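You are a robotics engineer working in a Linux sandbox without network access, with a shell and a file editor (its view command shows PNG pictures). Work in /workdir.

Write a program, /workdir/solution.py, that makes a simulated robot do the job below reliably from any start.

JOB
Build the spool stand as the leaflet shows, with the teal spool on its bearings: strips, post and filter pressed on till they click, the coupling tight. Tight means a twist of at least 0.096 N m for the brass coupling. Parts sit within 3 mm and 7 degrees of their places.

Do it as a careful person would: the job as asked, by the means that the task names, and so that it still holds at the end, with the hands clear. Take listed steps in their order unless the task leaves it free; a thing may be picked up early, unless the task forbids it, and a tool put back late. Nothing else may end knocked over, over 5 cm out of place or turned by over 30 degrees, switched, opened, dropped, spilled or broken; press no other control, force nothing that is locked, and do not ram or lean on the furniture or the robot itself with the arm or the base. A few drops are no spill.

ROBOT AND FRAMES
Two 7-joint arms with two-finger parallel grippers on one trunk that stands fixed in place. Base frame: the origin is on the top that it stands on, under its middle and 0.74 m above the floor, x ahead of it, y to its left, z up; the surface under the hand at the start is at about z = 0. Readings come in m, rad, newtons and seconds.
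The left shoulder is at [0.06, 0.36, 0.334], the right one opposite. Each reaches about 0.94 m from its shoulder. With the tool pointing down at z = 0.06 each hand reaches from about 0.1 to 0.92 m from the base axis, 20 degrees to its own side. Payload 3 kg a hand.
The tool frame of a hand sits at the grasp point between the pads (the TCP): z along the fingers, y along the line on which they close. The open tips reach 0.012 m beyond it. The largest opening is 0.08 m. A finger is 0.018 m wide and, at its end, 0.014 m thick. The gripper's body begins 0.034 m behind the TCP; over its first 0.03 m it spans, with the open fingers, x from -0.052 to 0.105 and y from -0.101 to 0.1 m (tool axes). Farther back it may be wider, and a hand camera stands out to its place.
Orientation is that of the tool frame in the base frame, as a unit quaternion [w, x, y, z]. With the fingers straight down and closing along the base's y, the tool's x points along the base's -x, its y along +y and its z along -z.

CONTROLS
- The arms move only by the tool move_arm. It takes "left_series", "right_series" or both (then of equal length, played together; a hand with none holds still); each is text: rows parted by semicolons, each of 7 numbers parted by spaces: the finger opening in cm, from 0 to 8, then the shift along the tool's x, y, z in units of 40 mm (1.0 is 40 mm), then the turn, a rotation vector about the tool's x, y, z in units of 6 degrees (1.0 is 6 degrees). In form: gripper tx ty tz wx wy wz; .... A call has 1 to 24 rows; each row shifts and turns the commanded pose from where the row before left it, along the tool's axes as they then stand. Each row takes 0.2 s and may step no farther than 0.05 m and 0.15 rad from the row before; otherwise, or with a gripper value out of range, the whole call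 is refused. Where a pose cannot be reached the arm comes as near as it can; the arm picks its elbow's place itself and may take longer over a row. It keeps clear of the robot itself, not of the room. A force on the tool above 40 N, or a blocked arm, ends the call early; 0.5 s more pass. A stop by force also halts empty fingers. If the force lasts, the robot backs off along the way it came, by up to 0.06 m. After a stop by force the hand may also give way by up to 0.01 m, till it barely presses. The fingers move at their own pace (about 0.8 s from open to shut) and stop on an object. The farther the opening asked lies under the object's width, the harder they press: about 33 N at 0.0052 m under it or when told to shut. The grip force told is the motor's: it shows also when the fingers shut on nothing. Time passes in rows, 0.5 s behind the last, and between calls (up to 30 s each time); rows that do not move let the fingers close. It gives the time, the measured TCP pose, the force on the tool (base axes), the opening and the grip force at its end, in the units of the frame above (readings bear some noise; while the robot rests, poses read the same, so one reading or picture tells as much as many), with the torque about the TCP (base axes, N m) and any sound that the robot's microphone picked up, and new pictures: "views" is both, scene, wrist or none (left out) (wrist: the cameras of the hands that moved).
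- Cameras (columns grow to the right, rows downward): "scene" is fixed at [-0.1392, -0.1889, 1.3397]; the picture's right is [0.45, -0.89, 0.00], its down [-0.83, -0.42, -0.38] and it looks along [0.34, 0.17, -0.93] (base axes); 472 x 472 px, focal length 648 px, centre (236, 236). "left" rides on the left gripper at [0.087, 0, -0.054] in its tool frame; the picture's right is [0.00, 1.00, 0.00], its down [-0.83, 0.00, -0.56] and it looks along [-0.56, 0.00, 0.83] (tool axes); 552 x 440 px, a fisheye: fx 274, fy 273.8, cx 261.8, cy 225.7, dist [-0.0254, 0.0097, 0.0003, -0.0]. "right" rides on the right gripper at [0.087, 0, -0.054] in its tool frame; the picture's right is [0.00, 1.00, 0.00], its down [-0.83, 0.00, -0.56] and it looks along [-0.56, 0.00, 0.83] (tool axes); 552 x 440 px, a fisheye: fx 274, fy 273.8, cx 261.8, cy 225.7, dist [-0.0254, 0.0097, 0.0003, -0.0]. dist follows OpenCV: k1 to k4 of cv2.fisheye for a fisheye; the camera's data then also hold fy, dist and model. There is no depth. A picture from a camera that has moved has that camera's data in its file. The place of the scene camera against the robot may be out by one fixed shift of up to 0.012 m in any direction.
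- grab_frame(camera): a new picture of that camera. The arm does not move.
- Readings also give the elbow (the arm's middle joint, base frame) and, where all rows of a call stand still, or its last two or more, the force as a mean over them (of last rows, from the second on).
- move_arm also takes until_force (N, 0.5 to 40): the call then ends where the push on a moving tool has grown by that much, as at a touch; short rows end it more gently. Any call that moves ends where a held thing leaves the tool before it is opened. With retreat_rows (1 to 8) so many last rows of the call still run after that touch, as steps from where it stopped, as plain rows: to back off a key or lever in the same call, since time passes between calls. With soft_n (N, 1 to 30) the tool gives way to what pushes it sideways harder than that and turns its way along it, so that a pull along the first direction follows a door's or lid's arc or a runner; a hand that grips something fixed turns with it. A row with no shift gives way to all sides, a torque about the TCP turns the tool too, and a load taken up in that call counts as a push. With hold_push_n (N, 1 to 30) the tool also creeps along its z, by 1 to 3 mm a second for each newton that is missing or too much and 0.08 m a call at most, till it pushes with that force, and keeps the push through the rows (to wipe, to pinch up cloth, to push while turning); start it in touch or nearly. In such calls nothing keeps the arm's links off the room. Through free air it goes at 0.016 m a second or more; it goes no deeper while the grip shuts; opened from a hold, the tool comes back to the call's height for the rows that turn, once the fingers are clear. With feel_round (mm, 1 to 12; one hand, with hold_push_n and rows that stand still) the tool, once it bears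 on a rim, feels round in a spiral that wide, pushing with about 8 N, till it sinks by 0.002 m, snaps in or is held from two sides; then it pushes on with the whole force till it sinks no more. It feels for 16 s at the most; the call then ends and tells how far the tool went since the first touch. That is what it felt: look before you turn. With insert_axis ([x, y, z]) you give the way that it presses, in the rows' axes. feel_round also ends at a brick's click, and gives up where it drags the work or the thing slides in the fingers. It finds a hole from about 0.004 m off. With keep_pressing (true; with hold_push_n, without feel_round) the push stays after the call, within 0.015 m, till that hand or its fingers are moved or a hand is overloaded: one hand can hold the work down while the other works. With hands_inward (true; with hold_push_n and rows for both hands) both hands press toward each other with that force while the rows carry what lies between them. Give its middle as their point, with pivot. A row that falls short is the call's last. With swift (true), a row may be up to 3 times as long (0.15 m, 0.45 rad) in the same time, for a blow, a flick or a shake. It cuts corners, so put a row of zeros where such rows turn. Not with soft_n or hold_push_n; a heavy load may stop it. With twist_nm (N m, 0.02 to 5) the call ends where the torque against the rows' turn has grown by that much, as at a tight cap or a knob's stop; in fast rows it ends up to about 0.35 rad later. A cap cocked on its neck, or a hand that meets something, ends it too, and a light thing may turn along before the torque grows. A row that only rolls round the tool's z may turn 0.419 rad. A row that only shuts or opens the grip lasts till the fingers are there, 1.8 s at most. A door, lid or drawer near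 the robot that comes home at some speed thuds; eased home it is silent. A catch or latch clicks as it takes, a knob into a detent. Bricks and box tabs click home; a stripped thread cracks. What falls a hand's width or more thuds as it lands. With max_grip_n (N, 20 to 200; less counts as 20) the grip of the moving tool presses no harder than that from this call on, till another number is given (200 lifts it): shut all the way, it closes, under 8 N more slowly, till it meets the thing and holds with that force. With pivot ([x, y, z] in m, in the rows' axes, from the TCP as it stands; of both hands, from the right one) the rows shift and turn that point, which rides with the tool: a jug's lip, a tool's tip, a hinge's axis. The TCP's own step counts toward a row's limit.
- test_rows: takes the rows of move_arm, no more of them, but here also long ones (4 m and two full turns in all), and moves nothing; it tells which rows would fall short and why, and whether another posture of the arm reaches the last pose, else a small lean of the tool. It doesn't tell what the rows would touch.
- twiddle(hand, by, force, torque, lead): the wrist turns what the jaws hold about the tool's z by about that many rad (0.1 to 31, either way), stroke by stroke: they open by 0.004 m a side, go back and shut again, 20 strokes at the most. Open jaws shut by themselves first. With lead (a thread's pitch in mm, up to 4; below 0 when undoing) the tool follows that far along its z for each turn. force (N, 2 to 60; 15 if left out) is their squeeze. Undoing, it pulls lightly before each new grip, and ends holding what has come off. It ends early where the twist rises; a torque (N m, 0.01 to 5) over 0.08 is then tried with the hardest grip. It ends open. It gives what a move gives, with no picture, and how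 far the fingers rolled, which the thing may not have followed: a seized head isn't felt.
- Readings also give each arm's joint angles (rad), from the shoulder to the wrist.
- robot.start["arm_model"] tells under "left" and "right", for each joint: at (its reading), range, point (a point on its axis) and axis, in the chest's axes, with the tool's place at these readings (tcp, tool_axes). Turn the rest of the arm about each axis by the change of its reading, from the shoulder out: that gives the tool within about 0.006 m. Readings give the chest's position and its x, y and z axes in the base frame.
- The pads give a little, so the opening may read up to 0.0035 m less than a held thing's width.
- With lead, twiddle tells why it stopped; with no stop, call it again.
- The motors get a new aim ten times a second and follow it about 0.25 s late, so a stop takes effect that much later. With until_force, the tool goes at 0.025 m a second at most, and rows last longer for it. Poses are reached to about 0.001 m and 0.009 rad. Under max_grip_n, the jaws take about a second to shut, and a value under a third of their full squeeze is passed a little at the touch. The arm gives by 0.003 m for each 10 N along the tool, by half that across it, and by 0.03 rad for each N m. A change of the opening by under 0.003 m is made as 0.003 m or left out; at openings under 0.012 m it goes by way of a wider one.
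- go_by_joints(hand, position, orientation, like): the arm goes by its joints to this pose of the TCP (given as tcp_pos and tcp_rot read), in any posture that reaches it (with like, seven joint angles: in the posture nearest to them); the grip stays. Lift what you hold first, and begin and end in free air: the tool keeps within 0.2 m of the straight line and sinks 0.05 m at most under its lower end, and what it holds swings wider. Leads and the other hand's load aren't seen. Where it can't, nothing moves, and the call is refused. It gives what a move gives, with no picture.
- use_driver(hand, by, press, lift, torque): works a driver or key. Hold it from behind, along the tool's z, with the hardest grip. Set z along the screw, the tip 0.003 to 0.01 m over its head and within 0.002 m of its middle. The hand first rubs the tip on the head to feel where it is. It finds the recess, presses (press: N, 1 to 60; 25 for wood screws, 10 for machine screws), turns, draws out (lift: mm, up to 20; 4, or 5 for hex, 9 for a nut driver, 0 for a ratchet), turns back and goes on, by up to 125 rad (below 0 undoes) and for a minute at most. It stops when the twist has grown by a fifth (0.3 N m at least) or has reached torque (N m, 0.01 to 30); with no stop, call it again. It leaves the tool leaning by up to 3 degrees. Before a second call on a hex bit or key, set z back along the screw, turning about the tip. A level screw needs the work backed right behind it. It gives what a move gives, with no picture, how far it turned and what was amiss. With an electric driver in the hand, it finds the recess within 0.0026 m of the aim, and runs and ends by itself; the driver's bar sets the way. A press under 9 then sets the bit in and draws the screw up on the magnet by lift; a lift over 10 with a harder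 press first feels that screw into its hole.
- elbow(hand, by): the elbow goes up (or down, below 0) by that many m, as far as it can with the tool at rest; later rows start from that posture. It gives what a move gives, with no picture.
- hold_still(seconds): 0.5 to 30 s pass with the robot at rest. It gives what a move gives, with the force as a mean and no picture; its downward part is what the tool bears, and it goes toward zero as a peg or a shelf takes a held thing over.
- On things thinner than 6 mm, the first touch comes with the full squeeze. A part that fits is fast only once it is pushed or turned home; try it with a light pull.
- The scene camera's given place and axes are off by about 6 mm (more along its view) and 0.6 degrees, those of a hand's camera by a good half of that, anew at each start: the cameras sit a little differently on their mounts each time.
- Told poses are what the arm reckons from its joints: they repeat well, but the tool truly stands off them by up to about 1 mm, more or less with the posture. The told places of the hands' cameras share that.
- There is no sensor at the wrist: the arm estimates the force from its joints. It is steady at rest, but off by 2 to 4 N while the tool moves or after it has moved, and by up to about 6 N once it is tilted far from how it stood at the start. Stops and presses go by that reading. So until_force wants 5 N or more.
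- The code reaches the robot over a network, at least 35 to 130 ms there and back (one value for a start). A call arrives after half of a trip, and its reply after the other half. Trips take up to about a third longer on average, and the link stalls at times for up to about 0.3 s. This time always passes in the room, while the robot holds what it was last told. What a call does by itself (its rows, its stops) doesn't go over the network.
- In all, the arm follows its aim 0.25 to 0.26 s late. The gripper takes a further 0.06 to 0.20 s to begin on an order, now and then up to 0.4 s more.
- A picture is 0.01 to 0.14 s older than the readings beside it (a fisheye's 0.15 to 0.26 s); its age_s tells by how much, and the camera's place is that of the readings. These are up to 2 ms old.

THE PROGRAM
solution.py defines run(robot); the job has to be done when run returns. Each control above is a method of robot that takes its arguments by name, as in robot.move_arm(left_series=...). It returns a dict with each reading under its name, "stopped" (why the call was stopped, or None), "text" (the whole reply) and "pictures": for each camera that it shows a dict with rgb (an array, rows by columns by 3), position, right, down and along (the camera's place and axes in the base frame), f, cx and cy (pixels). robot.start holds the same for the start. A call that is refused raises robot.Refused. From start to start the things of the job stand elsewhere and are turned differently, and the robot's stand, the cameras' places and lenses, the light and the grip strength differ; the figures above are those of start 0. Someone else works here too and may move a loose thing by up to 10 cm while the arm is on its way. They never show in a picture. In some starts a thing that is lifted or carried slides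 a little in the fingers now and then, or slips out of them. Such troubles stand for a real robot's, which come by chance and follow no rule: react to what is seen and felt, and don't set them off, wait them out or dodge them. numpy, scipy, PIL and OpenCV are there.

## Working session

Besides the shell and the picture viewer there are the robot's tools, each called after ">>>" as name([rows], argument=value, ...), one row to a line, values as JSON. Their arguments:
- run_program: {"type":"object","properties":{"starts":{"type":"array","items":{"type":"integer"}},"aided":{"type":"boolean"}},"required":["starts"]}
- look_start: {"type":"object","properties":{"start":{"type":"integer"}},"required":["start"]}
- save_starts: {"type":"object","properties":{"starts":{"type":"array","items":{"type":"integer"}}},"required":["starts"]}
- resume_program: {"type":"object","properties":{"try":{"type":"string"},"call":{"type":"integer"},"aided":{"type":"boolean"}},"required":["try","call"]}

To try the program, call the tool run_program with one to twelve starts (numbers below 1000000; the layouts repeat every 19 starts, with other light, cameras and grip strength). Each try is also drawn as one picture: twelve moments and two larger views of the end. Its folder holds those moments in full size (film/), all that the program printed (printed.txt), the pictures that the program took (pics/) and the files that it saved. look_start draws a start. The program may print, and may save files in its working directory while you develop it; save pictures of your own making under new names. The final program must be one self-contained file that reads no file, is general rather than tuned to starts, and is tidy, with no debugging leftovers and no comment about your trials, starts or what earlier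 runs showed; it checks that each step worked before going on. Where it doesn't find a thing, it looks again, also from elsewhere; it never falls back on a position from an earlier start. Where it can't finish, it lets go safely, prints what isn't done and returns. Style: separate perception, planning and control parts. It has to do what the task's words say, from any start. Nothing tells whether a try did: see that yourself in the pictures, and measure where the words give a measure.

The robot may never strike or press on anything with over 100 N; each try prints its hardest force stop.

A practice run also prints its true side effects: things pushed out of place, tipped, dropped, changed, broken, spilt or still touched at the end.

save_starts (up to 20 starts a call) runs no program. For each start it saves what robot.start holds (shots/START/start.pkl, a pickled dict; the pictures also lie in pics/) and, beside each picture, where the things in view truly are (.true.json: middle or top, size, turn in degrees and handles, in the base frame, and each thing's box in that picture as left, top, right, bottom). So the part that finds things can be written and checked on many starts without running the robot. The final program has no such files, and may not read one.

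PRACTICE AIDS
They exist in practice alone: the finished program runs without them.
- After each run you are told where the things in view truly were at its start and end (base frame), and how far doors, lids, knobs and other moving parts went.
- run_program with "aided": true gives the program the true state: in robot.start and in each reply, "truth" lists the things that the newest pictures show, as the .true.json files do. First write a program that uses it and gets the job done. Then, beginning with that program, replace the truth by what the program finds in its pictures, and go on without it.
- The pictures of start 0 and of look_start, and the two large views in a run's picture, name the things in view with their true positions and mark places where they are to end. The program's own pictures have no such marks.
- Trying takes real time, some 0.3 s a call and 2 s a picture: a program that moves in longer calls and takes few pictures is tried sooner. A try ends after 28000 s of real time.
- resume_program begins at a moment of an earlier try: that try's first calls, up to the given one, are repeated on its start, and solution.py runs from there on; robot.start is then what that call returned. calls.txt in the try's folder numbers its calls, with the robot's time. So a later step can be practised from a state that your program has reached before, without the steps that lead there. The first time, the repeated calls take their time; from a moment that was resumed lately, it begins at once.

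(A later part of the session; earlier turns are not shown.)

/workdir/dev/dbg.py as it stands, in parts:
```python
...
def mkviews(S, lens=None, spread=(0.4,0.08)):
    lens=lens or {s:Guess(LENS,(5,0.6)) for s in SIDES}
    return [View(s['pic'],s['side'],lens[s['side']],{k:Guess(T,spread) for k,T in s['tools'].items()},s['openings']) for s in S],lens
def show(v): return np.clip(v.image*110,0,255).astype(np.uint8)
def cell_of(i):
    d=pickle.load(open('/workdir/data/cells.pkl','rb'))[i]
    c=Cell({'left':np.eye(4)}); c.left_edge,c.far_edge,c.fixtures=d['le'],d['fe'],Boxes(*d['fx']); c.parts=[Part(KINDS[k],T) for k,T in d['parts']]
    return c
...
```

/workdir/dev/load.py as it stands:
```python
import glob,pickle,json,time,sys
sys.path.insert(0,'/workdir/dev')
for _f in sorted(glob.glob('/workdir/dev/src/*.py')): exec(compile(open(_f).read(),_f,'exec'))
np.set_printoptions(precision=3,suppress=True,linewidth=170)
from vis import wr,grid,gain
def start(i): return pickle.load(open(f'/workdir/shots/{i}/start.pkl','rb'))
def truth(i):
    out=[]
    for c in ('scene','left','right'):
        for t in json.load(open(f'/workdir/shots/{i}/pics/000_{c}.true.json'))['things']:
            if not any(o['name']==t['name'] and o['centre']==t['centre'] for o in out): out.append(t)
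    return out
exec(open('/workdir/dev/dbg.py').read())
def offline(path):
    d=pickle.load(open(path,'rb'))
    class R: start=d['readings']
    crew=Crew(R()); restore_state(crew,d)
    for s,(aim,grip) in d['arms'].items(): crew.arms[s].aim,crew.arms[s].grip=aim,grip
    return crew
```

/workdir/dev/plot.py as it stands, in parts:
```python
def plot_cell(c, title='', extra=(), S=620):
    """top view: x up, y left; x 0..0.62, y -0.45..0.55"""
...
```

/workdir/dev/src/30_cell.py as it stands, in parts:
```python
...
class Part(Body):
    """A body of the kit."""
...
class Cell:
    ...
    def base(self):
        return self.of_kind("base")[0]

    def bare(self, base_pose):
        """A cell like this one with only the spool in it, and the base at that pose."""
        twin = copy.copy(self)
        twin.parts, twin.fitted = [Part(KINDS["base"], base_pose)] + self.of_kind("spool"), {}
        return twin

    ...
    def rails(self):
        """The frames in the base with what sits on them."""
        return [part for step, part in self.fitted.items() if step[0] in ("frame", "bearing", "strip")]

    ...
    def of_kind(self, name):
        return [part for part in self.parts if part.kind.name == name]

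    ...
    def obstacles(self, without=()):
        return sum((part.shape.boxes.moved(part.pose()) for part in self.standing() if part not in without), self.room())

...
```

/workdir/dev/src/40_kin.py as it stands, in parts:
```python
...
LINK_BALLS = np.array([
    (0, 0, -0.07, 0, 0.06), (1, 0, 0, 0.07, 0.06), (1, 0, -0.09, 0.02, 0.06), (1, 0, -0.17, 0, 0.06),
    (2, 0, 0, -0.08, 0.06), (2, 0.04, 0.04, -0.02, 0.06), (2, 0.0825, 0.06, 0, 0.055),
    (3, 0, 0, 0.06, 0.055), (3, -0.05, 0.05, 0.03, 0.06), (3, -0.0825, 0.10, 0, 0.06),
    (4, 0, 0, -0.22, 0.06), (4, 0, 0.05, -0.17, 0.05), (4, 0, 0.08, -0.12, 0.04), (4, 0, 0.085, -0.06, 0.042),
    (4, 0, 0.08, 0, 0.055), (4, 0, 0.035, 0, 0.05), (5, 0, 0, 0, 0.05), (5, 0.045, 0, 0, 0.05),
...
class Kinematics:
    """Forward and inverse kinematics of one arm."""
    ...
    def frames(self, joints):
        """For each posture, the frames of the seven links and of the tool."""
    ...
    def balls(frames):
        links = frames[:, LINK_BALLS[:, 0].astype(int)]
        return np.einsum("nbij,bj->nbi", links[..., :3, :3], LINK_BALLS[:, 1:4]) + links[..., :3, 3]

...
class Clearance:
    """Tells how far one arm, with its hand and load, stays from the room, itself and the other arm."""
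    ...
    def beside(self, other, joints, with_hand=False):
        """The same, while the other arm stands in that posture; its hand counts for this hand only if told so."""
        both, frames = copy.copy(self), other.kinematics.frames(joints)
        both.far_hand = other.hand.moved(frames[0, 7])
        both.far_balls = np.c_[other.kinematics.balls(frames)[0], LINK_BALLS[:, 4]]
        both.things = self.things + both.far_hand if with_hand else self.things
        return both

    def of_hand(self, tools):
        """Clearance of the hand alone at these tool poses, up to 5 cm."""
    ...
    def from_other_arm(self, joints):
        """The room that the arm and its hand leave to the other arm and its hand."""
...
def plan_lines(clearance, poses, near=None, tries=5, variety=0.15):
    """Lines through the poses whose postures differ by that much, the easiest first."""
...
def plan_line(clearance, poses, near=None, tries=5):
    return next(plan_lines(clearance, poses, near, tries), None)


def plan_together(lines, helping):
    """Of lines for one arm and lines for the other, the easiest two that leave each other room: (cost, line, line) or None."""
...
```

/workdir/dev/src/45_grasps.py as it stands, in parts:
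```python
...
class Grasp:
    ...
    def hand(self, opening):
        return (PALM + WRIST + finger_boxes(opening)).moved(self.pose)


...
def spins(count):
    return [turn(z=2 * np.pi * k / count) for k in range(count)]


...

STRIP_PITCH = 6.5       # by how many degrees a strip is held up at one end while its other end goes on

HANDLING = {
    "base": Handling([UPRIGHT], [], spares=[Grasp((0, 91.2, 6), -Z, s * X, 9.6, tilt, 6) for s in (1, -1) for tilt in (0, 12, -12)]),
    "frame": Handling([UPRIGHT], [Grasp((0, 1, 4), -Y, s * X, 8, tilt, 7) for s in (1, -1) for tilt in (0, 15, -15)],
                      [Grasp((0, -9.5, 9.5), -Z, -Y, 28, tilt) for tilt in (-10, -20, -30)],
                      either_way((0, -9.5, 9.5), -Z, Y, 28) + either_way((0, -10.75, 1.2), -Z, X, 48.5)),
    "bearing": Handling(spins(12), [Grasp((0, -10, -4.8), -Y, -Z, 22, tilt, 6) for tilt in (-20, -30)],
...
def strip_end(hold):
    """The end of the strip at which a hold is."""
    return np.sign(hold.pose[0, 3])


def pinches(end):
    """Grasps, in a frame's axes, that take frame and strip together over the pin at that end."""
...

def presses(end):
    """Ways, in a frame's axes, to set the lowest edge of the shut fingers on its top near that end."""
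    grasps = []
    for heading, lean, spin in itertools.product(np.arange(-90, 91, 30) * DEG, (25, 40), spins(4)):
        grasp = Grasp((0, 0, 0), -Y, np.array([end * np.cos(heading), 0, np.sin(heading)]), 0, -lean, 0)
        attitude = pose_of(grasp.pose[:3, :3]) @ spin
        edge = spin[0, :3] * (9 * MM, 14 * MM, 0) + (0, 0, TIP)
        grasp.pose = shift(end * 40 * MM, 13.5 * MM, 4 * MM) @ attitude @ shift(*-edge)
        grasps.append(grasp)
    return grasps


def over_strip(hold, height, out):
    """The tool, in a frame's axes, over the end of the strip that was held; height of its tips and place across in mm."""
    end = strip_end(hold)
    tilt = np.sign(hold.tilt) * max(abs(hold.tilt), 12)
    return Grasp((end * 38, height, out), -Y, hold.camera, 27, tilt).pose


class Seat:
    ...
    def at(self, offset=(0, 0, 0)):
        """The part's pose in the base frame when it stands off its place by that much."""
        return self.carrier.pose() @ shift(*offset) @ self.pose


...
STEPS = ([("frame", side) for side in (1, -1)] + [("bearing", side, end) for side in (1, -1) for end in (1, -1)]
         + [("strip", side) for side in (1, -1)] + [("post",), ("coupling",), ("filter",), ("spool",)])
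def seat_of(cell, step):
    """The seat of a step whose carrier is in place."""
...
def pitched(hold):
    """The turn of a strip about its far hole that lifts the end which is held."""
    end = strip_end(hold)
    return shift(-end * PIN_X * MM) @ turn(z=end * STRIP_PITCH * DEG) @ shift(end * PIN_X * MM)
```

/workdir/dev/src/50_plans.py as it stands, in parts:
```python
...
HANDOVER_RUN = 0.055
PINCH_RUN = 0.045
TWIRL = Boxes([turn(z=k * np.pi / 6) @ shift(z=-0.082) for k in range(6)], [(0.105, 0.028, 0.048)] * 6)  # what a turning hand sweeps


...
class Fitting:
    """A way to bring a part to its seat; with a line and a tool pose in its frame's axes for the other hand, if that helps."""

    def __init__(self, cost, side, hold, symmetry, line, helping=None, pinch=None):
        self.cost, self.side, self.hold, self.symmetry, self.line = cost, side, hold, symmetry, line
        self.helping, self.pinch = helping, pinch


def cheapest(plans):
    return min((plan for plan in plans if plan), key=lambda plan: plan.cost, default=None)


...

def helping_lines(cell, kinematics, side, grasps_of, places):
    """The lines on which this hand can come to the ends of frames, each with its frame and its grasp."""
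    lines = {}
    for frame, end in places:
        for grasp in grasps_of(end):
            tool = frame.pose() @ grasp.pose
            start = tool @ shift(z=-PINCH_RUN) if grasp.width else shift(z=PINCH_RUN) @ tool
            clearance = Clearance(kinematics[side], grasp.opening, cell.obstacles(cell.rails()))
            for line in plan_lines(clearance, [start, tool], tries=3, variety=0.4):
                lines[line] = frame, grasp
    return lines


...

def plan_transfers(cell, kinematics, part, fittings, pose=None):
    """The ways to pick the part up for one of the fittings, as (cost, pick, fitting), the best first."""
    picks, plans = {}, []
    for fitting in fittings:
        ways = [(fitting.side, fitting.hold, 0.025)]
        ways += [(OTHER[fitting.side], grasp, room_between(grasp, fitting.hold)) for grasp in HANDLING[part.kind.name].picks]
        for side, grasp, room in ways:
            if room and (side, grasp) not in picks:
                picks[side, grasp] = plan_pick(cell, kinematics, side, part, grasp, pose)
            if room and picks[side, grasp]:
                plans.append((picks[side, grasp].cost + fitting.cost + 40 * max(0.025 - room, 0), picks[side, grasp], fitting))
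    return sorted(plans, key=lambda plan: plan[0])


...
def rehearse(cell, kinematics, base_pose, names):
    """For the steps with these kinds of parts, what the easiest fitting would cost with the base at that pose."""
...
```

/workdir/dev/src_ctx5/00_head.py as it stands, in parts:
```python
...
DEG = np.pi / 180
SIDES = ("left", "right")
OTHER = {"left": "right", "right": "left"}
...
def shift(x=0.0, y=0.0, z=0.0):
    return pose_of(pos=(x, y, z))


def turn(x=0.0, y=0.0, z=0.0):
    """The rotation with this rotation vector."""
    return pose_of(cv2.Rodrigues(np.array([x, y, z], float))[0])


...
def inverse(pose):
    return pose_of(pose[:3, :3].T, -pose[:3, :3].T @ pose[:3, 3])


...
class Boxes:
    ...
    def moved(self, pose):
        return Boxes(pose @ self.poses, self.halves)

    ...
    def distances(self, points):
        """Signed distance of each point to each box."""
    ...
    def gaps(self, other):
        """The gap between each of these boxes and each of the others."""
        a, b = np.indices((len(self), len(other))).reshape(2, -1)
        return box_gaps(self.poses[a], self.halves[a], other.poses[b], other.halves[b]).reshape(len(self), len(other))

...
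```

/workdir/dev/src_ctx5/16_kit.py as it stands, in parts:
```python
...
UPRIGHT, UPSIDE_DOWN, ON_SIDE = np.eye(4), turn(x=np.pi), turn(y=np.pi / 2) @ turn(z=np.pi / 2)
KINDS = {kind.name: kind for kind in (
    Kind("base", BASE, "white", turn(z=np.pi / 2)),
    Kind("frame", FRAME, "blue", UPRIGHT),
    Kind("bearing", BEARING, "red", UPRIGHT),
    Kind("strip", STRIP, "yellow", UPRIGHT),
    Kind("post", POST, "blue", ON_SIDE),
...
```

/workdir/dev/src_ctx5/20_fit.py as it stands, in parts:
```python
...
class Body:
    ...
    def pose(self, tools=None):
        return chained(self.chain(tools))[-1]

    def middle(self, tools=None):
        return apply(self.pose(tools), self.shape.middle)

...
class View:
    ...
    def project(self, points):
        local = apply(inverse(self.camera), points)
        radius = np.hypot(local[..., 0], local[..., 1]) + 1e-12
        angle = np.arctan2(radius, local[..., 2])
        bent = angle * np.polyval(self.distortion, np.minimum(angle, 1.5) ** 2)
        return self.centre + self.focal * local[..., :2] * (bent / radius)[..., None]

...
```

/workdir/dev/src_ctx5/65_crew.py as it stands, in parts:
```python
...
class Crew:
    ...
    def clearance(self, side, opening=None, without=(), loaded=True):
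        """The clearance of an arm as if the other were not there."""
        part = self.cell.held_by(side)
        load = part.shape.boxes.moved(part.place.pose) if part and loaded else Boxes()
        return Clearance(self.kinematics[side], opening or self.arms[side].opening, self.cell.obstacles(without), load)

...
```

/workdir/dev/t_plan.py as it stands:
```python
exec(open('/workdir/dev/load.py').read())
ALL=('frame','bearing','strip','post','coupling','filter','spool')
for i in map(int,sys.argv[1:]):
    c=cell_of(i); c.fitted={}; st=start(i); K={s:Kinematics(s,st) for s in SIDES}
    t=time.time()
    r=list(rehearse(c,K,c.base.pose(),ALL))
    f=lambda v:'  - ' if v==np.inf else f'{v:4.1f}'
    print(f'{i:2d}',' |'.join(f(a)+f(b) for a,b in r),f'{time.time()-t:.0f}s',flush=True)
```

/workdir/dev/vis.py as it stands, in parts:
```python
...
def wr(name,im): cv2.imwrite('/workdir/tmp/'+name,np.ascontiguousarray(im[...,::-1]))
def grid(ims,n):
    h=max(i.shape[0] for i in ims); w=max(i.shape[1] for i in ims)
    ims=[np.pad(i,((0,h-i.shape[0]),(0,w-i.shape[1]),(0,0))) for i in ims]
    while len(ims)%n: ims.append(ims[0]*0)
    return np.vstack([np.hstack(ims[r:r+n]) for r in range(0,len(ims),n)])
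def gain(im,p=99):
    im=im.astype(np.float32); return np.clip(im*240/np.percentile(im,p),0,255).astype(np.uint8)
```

```bash
cd /workdir; cat > dev/t1.py <<'EOF'
exec(open('dev/load.py').read())
for i in (5,12,14):
    c=cell_of(i); c.fitted={}; st=start(i); K={s:Kinematics(s,st) for s in SIDES}
    m=c.bare(c.base.pose())
    for step in STEPS[:9]: m.seat(Part(KINDS[step[0]],UPRIGHT),seat_of(m,step))
    seat=seat_of(m,('coupling',)); hold=HANDLING['coupling'].holds[0]
    for side in SIDES:
        cl=Clearance(K[side],hold.opening,m.obstacles(),TWIRL)
        A=[l for s in spins(6) for l in plan_lines(cl,[seat.at(o)@s@hold.pose for o in seat.way],tries=4,variety=.4)]
        B=helping_lines(m,K,OTHER[side],presses,[(m.fitted['frame',s],-s) for s in (1,-1)])
        print(i,side,len(A),len(B),'hand',cl.of_hand(np.array([seat.at()@hold.pose])),seat.at()[:3,3])
        res=[]
        for a in A[::3]:
            for b in list(B)[::3]:
                t=a.clearance.beside(b.clearance,b.last); fr=K[side].frames(a.last); balls=Kinematics.balls(fr)[0]; hand=t.hand.moved(fr[0,7])
                pr=np.linalg.norm(balls[:,None]-t.far_balls[:,:3],axis=-1)-LINK_BALLS[:,4:]-t.far_balls[:,3]
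                res.append((t.from_other_arm(a.last),pr.min(),hand.gaps(t.far_hand).min(),(hand.distances(t.far_balls[:,:3])-t.far_balls[:,3:]).min(),a.cost,b.cost))
        if res: print(np.array(sorted(res)[::-1][:3]))
EOF
python3 dev/t1.py
```

```text
5 left 24 282 hand [0.006] [ 0.318 -0.047  0.072]
[[-0.002  0.073 -0.002  0.035  0.092  0.19 ]
 [-0.002  0.073 -0.002  0.035  0.655  0.19 ]
 [-0.002  0.066 -0.002  0.035  0.817  0.19 ]]
5 right 23 280 hand [0.006] [ 0.318 -0.047  0.072]
[[0.002 0.069 0.002 0.04  0.502 0.058]
 [0.002 0.069 0.002 0.04  1.504 0.058]
 [0.002 0.067 0.002 0.04  1.264 0.058]]
12 left 22 295 hand [0.006] [ 0.384 -0.015  0.072]
[[0.014 0.032 0.014 0.064 1.278 2.086]
 [0.014 0.052 0.014 0.064 0.246 2.086]
 [0.014 0.037 0.014 0.064 0.749 2.086]]
12 right 23 290 hand [0.006] [ 0.384 -0.015  0.072]
[[0.002 0.019 0.002 0.034 0.522 5.589]
 [0.002 0.03  0.002 0.034 1.502 5.589]
 [0.002 0.039 0.002 0.034 1.195 5.589]]
14 left 23 321 hand [0.006] [ 0.293 -0.026  0.072]
[[ 0.009  0.024  0.012  0.052  1.32   0.263]
 [-0.002  0.069 -0.002  0.035  0.097  0.168]
 [-0.002  0.062 -0.002  0.035  0.096  0.168]]
14 right 23 317 hand [0.006] [ 0.293 -0.026  0.072]
[[0.014 0.085 0.014 0.052 0.275 0.271]
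 [0.014 0.08  0.014 0.052 0.631 0.271]
 [0.014 0.085 0.014 0.052 0.086 0.271]]
```

```bash
cd /workdir; python3 - <<'EOF'
p='/workdir/dev/src/45_grasps.py'; s=open(p).read()
a=s.index("def presses("); b=s.index("def over_strip(")
s=s[:a]+s[b:]
s=s.replace("STRIP_PITCH = 6.5 ","STROKE = np.pi / 3      # by how much the coupling is turned at a time\nSTRIP_PITCH = 6.5 ")
open(p,'w').write(s)
p='/workdir/dev/src/50_plans.py'; s=open(p).read()
a=s.index("TWIRL ="); b=s.index("\n",a)
s=s[:a]+s[b+1:]
a=s.index("def helping_lines("); b=s.index("def plan_transfers(")
s=s[:a]+'''def helping_lines(cell, kinematics, side, places):
    """The lines on which this hand can come to pinch frames at these ends, each with its frame and its grasp."""
    lines = {}
    for frame, end in places:
        for pinch in pinches(end):
            tool = frame.pose() @ pinch.pose
            clearance = Clearance(kinematics[side], pinch.opening, cell.obstacles(cell.rails()))
            for line in plan_lines(clearance, [tool @ shift(z=-PINCH_RUN), tool], tries=4, variety=0.4):
                lines[line] = frame, pinch
    return lines


def fitting_ways(seat, hold, in_part):
    """The tool poses with which a part can be fitted, for each symmetry that leaves the hand above it."""
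    if seat.name == "strip":
        held = [seat.at(offset) @ pitched(hold) @ in_part for offset in seat.way]
        yield UPRIGHT, held + [seat.carrier.pose() @ over_strip(hold, height, 16) for height in (27, -3)]
        return
    for symmetry in HANDLING[seat.name].symmetries:
        tools = [seat.at(offset) @ symmetry @ in_part for offset in seat.way]
        if (seat.at() @ symmetry @ hold.pose)[2, 2] < (-0.99 if seat.name == "spool" else -0.75):
            yield symmetry, tools + [tools[-1] @ turn(z=STROKE)] * (seat.name == "coupling")


def plan_fittings(cell, kinematics, seat, side, holds, part=None):
    """For each of the holds, the easiest way for this hand to fit a part. If the part is given, it is already in the hand."""
    fittings, helpers = [], {}
    for hold in holds:
        ways = fitting_ways(seat, hold, inverse(part.place.pose) if part else hold.pose)
        if seat.name == "strip":
            clearance = Clearance(kinematics[side], PINCH_OPENING, cell.obstacles(cell.rails()))
            places = ((seat.carrier, -strip_end(hold)),)
        else:
            clearance = Clearance(kinematics[side], hold.opening, cell.obstacles())
            places = tuple((cell.fitted["frame", s], -s) for s in (1, -1) if seat.name == "coupling")
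        if not places:
            lines = [(symmetry, plan_line(clearance, tools), 2 * (1 + tools[0][2, 2])) for symmetry, tools in ways]
            fittings.append(cheapest(line and Fitting(line.cost + slant, side, hold, symmetry, line) for symmetry, line, slant in lines))
            continue
        lines = {line: symmetry for symmetry, tools in ways for line in plan_lines(clearance, tools, tries=4, variety=0.4)}
        if lines and places not in helpers:
            helpers[places] = helping_lines(cell, kinematics, OTHER[side], places)
        both = lines and plan_together(list(lines), list(helpers[places]))
        if both:
            cost, line, helping = both
            fittings.append(Fitting(cost, side, hold, lines[line], line, helping, helpers[places][helping]))
    return sorted((fitting for fitting in fittings if fitting), key=lambda fitting: fitting.cost)


'''+s[b:]
s=s.replace("PINCH_RUN = 0.045\n","PINCH_RUN = 0.045\nPINCH_OPENING = 0.041\n")
s=s.replace('''    """A way to bring a part to its seat; with a line and a tool pose in its frame's axes for the other hand, if that helps."""''','''    """A way to bring a part to its seat; where the other hand helps, with its line and with the frame and grasp of its pinch."""''')
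open(p,'w').write(s)
EOF
export OMP_NUM_THREADS=1 OPENBLAS_NUM_THREADS=1; (python3 dev/t_plan.py 0 1 2 3 4 5 6 7 8 9 > tmp/p1.txt 2>&1 &  python3 dev/t_plan.py 10 11 12 13 14 15 16 17 18 > tmp/p2.txt 2>&1; wait); cat tmp/p1.txt tmp/p2.txt | cut -c1-3,94-104,120- | paste - - - -
```

```text
 0   -   -  | .3 3s	 1  0.9 2.4 | .1 3s	 2  0.7  -  | .7 3s	 3  0.2 0.2 | .1 3s
 4  1.4  -  | .1 3s	 5  1.0 0.1 | .1 3s	 6  0.6 2.9 | .1 3s	 7   -   -  | .4 2s
 8  0.5 1.3 | .1 3s	 9   -   -  | .0 2s	10  3.6  -  | .2 2s	11  1.1  -  | .1 3s
12  0.8  -  | .1 3s	13   -   -  | .6 1s	14  1.1 0.1 | .1 3s	15  0.3 1.7 | .1 3s
16  0.7 0.2 | .3 3s	17   -  1.2 | .1 3s	18  0.7 4.1 | .1 3s	
```

```bash
cd /workdir; cat > dev/t1.py <<'EOF'
exec(open('dev/load.py').read())
c=cell_of(10); c.fitted={}; st=start(10); K={s:Kinematics(s,st) for s in SIDES}
for x in map(float,sys.argv[1:]):
    for y in (-0.08,0.0,0.08,0.16):
        row=[]
        for d in range(0,360,30):
            tot=0
            for r in rehearse(c,K,shift(x,y)@turn(z=(d-90)*DEG),('bearing','strip','coupling')):
                tot+=min(r)
                if tot>20: break
            row.append('   -' if tot>20 else f'{tot:4.1f}')
        print(x,f'{y:5.2f}',*row,flush=True)
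EOF
export OMP_NUM_THREADS=1 OPENBLAS_NUM_THREADS=1; (python3 dev/t1.py 0.24 0.28 > tmp/p1.txt 2>&1 &  python3 dev/t1.py 0.32 0.36 > tmp/p2.txt 2>&1; wait); echo "nose dir:     0   30   60   90  120  150  180  210  240  270  300  330"; cat tmp/p1.txt tmp/p2.txt
```

```text
nose dir:     0   30   60   90  120  150  180  210  240  270  300  330
0.24 -0.08    -    -    -  8.5 10.5    -  5.6  6.8    -  8.4    -    -
0.24  0.00    -    -    -  8.2  7.2  4.5  4.7  5.1  9.2  9.6    -    -
0.24  0.08    -    -    - 10.2  7.9  4.7  3.9  4.4  8.1  7.1    -    -
0.24  0.16 11.6  9.5 15.4 15.4  9.3    -  3.7  4.5  6.5    -    -    -
0.28 -0.08    -  8.2    -    -    -    -    -  5.7  8.2  7.1  7.9  5.6
0.28  0.00    -  5.7 10.0  5.8  4.9  3.3  3.4  3.7  4.5  5.1  8.8  5.6
0.28  0.08  5.8  4.4  7.1  7.1  5.4  3.2  3.1  3.1  4.4  5.6  8.9  7.5
0.28  0.16  5.2  4.9  9.3 11.3  5.5  3.4  2.9  3.0  3.9  8.6    -    -
0.32 -0.08    -    -    -    -    -    -    -    -  5.6  5.4  6.0  4.2
0.32  0.00  4.0  5.3  5.2  4.0  4.0  3.2  2.8  2.9  3.2  4.1  4.4  3.8
0.32  0.08  3.7  3.8  4.2  4.4  4.7  2.7  2.9  2.7  3.3  4.1  5.7  3.4
0.32  0.16  2.9  3.7  4.5  6.5  3.5  2.0  3.0  2.5  3.4  4.7  6.4    -
0.36 -0.08    -    -    -    -    -    -    -    -    -  5.0  6.1  3.5
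0.36  0.00  3.4  3.9  3.8  3.6    -  3.7  3.3  2.8    -  3.5  4.2  3.2
0.36  0.08  2.9  3.7  3.0  3.4    -  2.7  3.7  2.7    -  3.3  3.4  2.5
0.36  0.16  2.5  2.7  2.9  3.8    -  2.6  3.7  2.4    -  3.5  3.7  2.5
```

```bash
cd /workdir
cat > dev/t1.py <<'EOF'
exec(open('dev/load.py').read())
names={}
for i in range(19):
    for t in truth(i): names.setdefault(t['name'],[]).append((i,t['size']))
for k,v in names.items(): print(k,len(v),v[0][1],v[-1][1])
ims=[]
for i in (0,6,8,13,15,17):
    d=pickle.load(open(f'data/survey{i}.pkl','rb')); S=d['S'] if isinstance(d,dict) else d
    V,_=mkviews(S); sp=cell_of(i).of_kind('spool')[0]
    for v in V[-4:]:
        p=v.project(sp.middle()).astype(int); r=80
        im=cv2.copyMakeBorder(show(v),400,400,400,400,0)[p[1]+400-r:p[1]+400+r,p[0]+400-r:p[0]+400+r]
        if abs(p[0]-276)<330: ims.append(cv2.resize(im,(200,200)))
wr('a.png',gain(grid(ims,8),99))
EOF
python3 dev/t1.py
```

```text
white stand base 19 [0.1, 0.192, 0.014] [0.1, 0.192, 0.014]
blue side frame 38 [0.118, 0.049, 0.024] [0.118, 0.049, 0.024]
ball bearing 76 [0.022, 0.022, 0.007] [0.022, 0.022, 0.007]
teal filament spool 19 [0.16, 0.16, 0.056] [0.16, 0.16, 0.056]
yellow cover strip 38 [0.118, 0.028, 0.009] [0.118, 0.028, 0.009]
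blue guide post 19 [0.026, 0.02, 0.077] [0.026, 0.02, 0.077]
brass coupling 18 [0.018, 0.021, 0.023] [0.018, 0.021, 0.023]
pink dust filter 19 [0.022, 0.022, 0.028] [0.022, 0.022, 0.028]
leaflet 18 [0.42, 0.193, 0.265] [0.42, 0.193, 0.265]
grey spool chock 13 [0.072, 0.104, 0.022] [0.072, 0.104, 0.022]
grey bearing holder 6 [0.032, 0.16, 0.016] [0.032, 0.16, 0.016]
blue radio module 16 [0.023, 0.025, 0.014] [0.023, 0.025, 0.014]
green motor driver 5 [0.015, 0.02, 0.022] [0.015, 0.02, 0.022]
```

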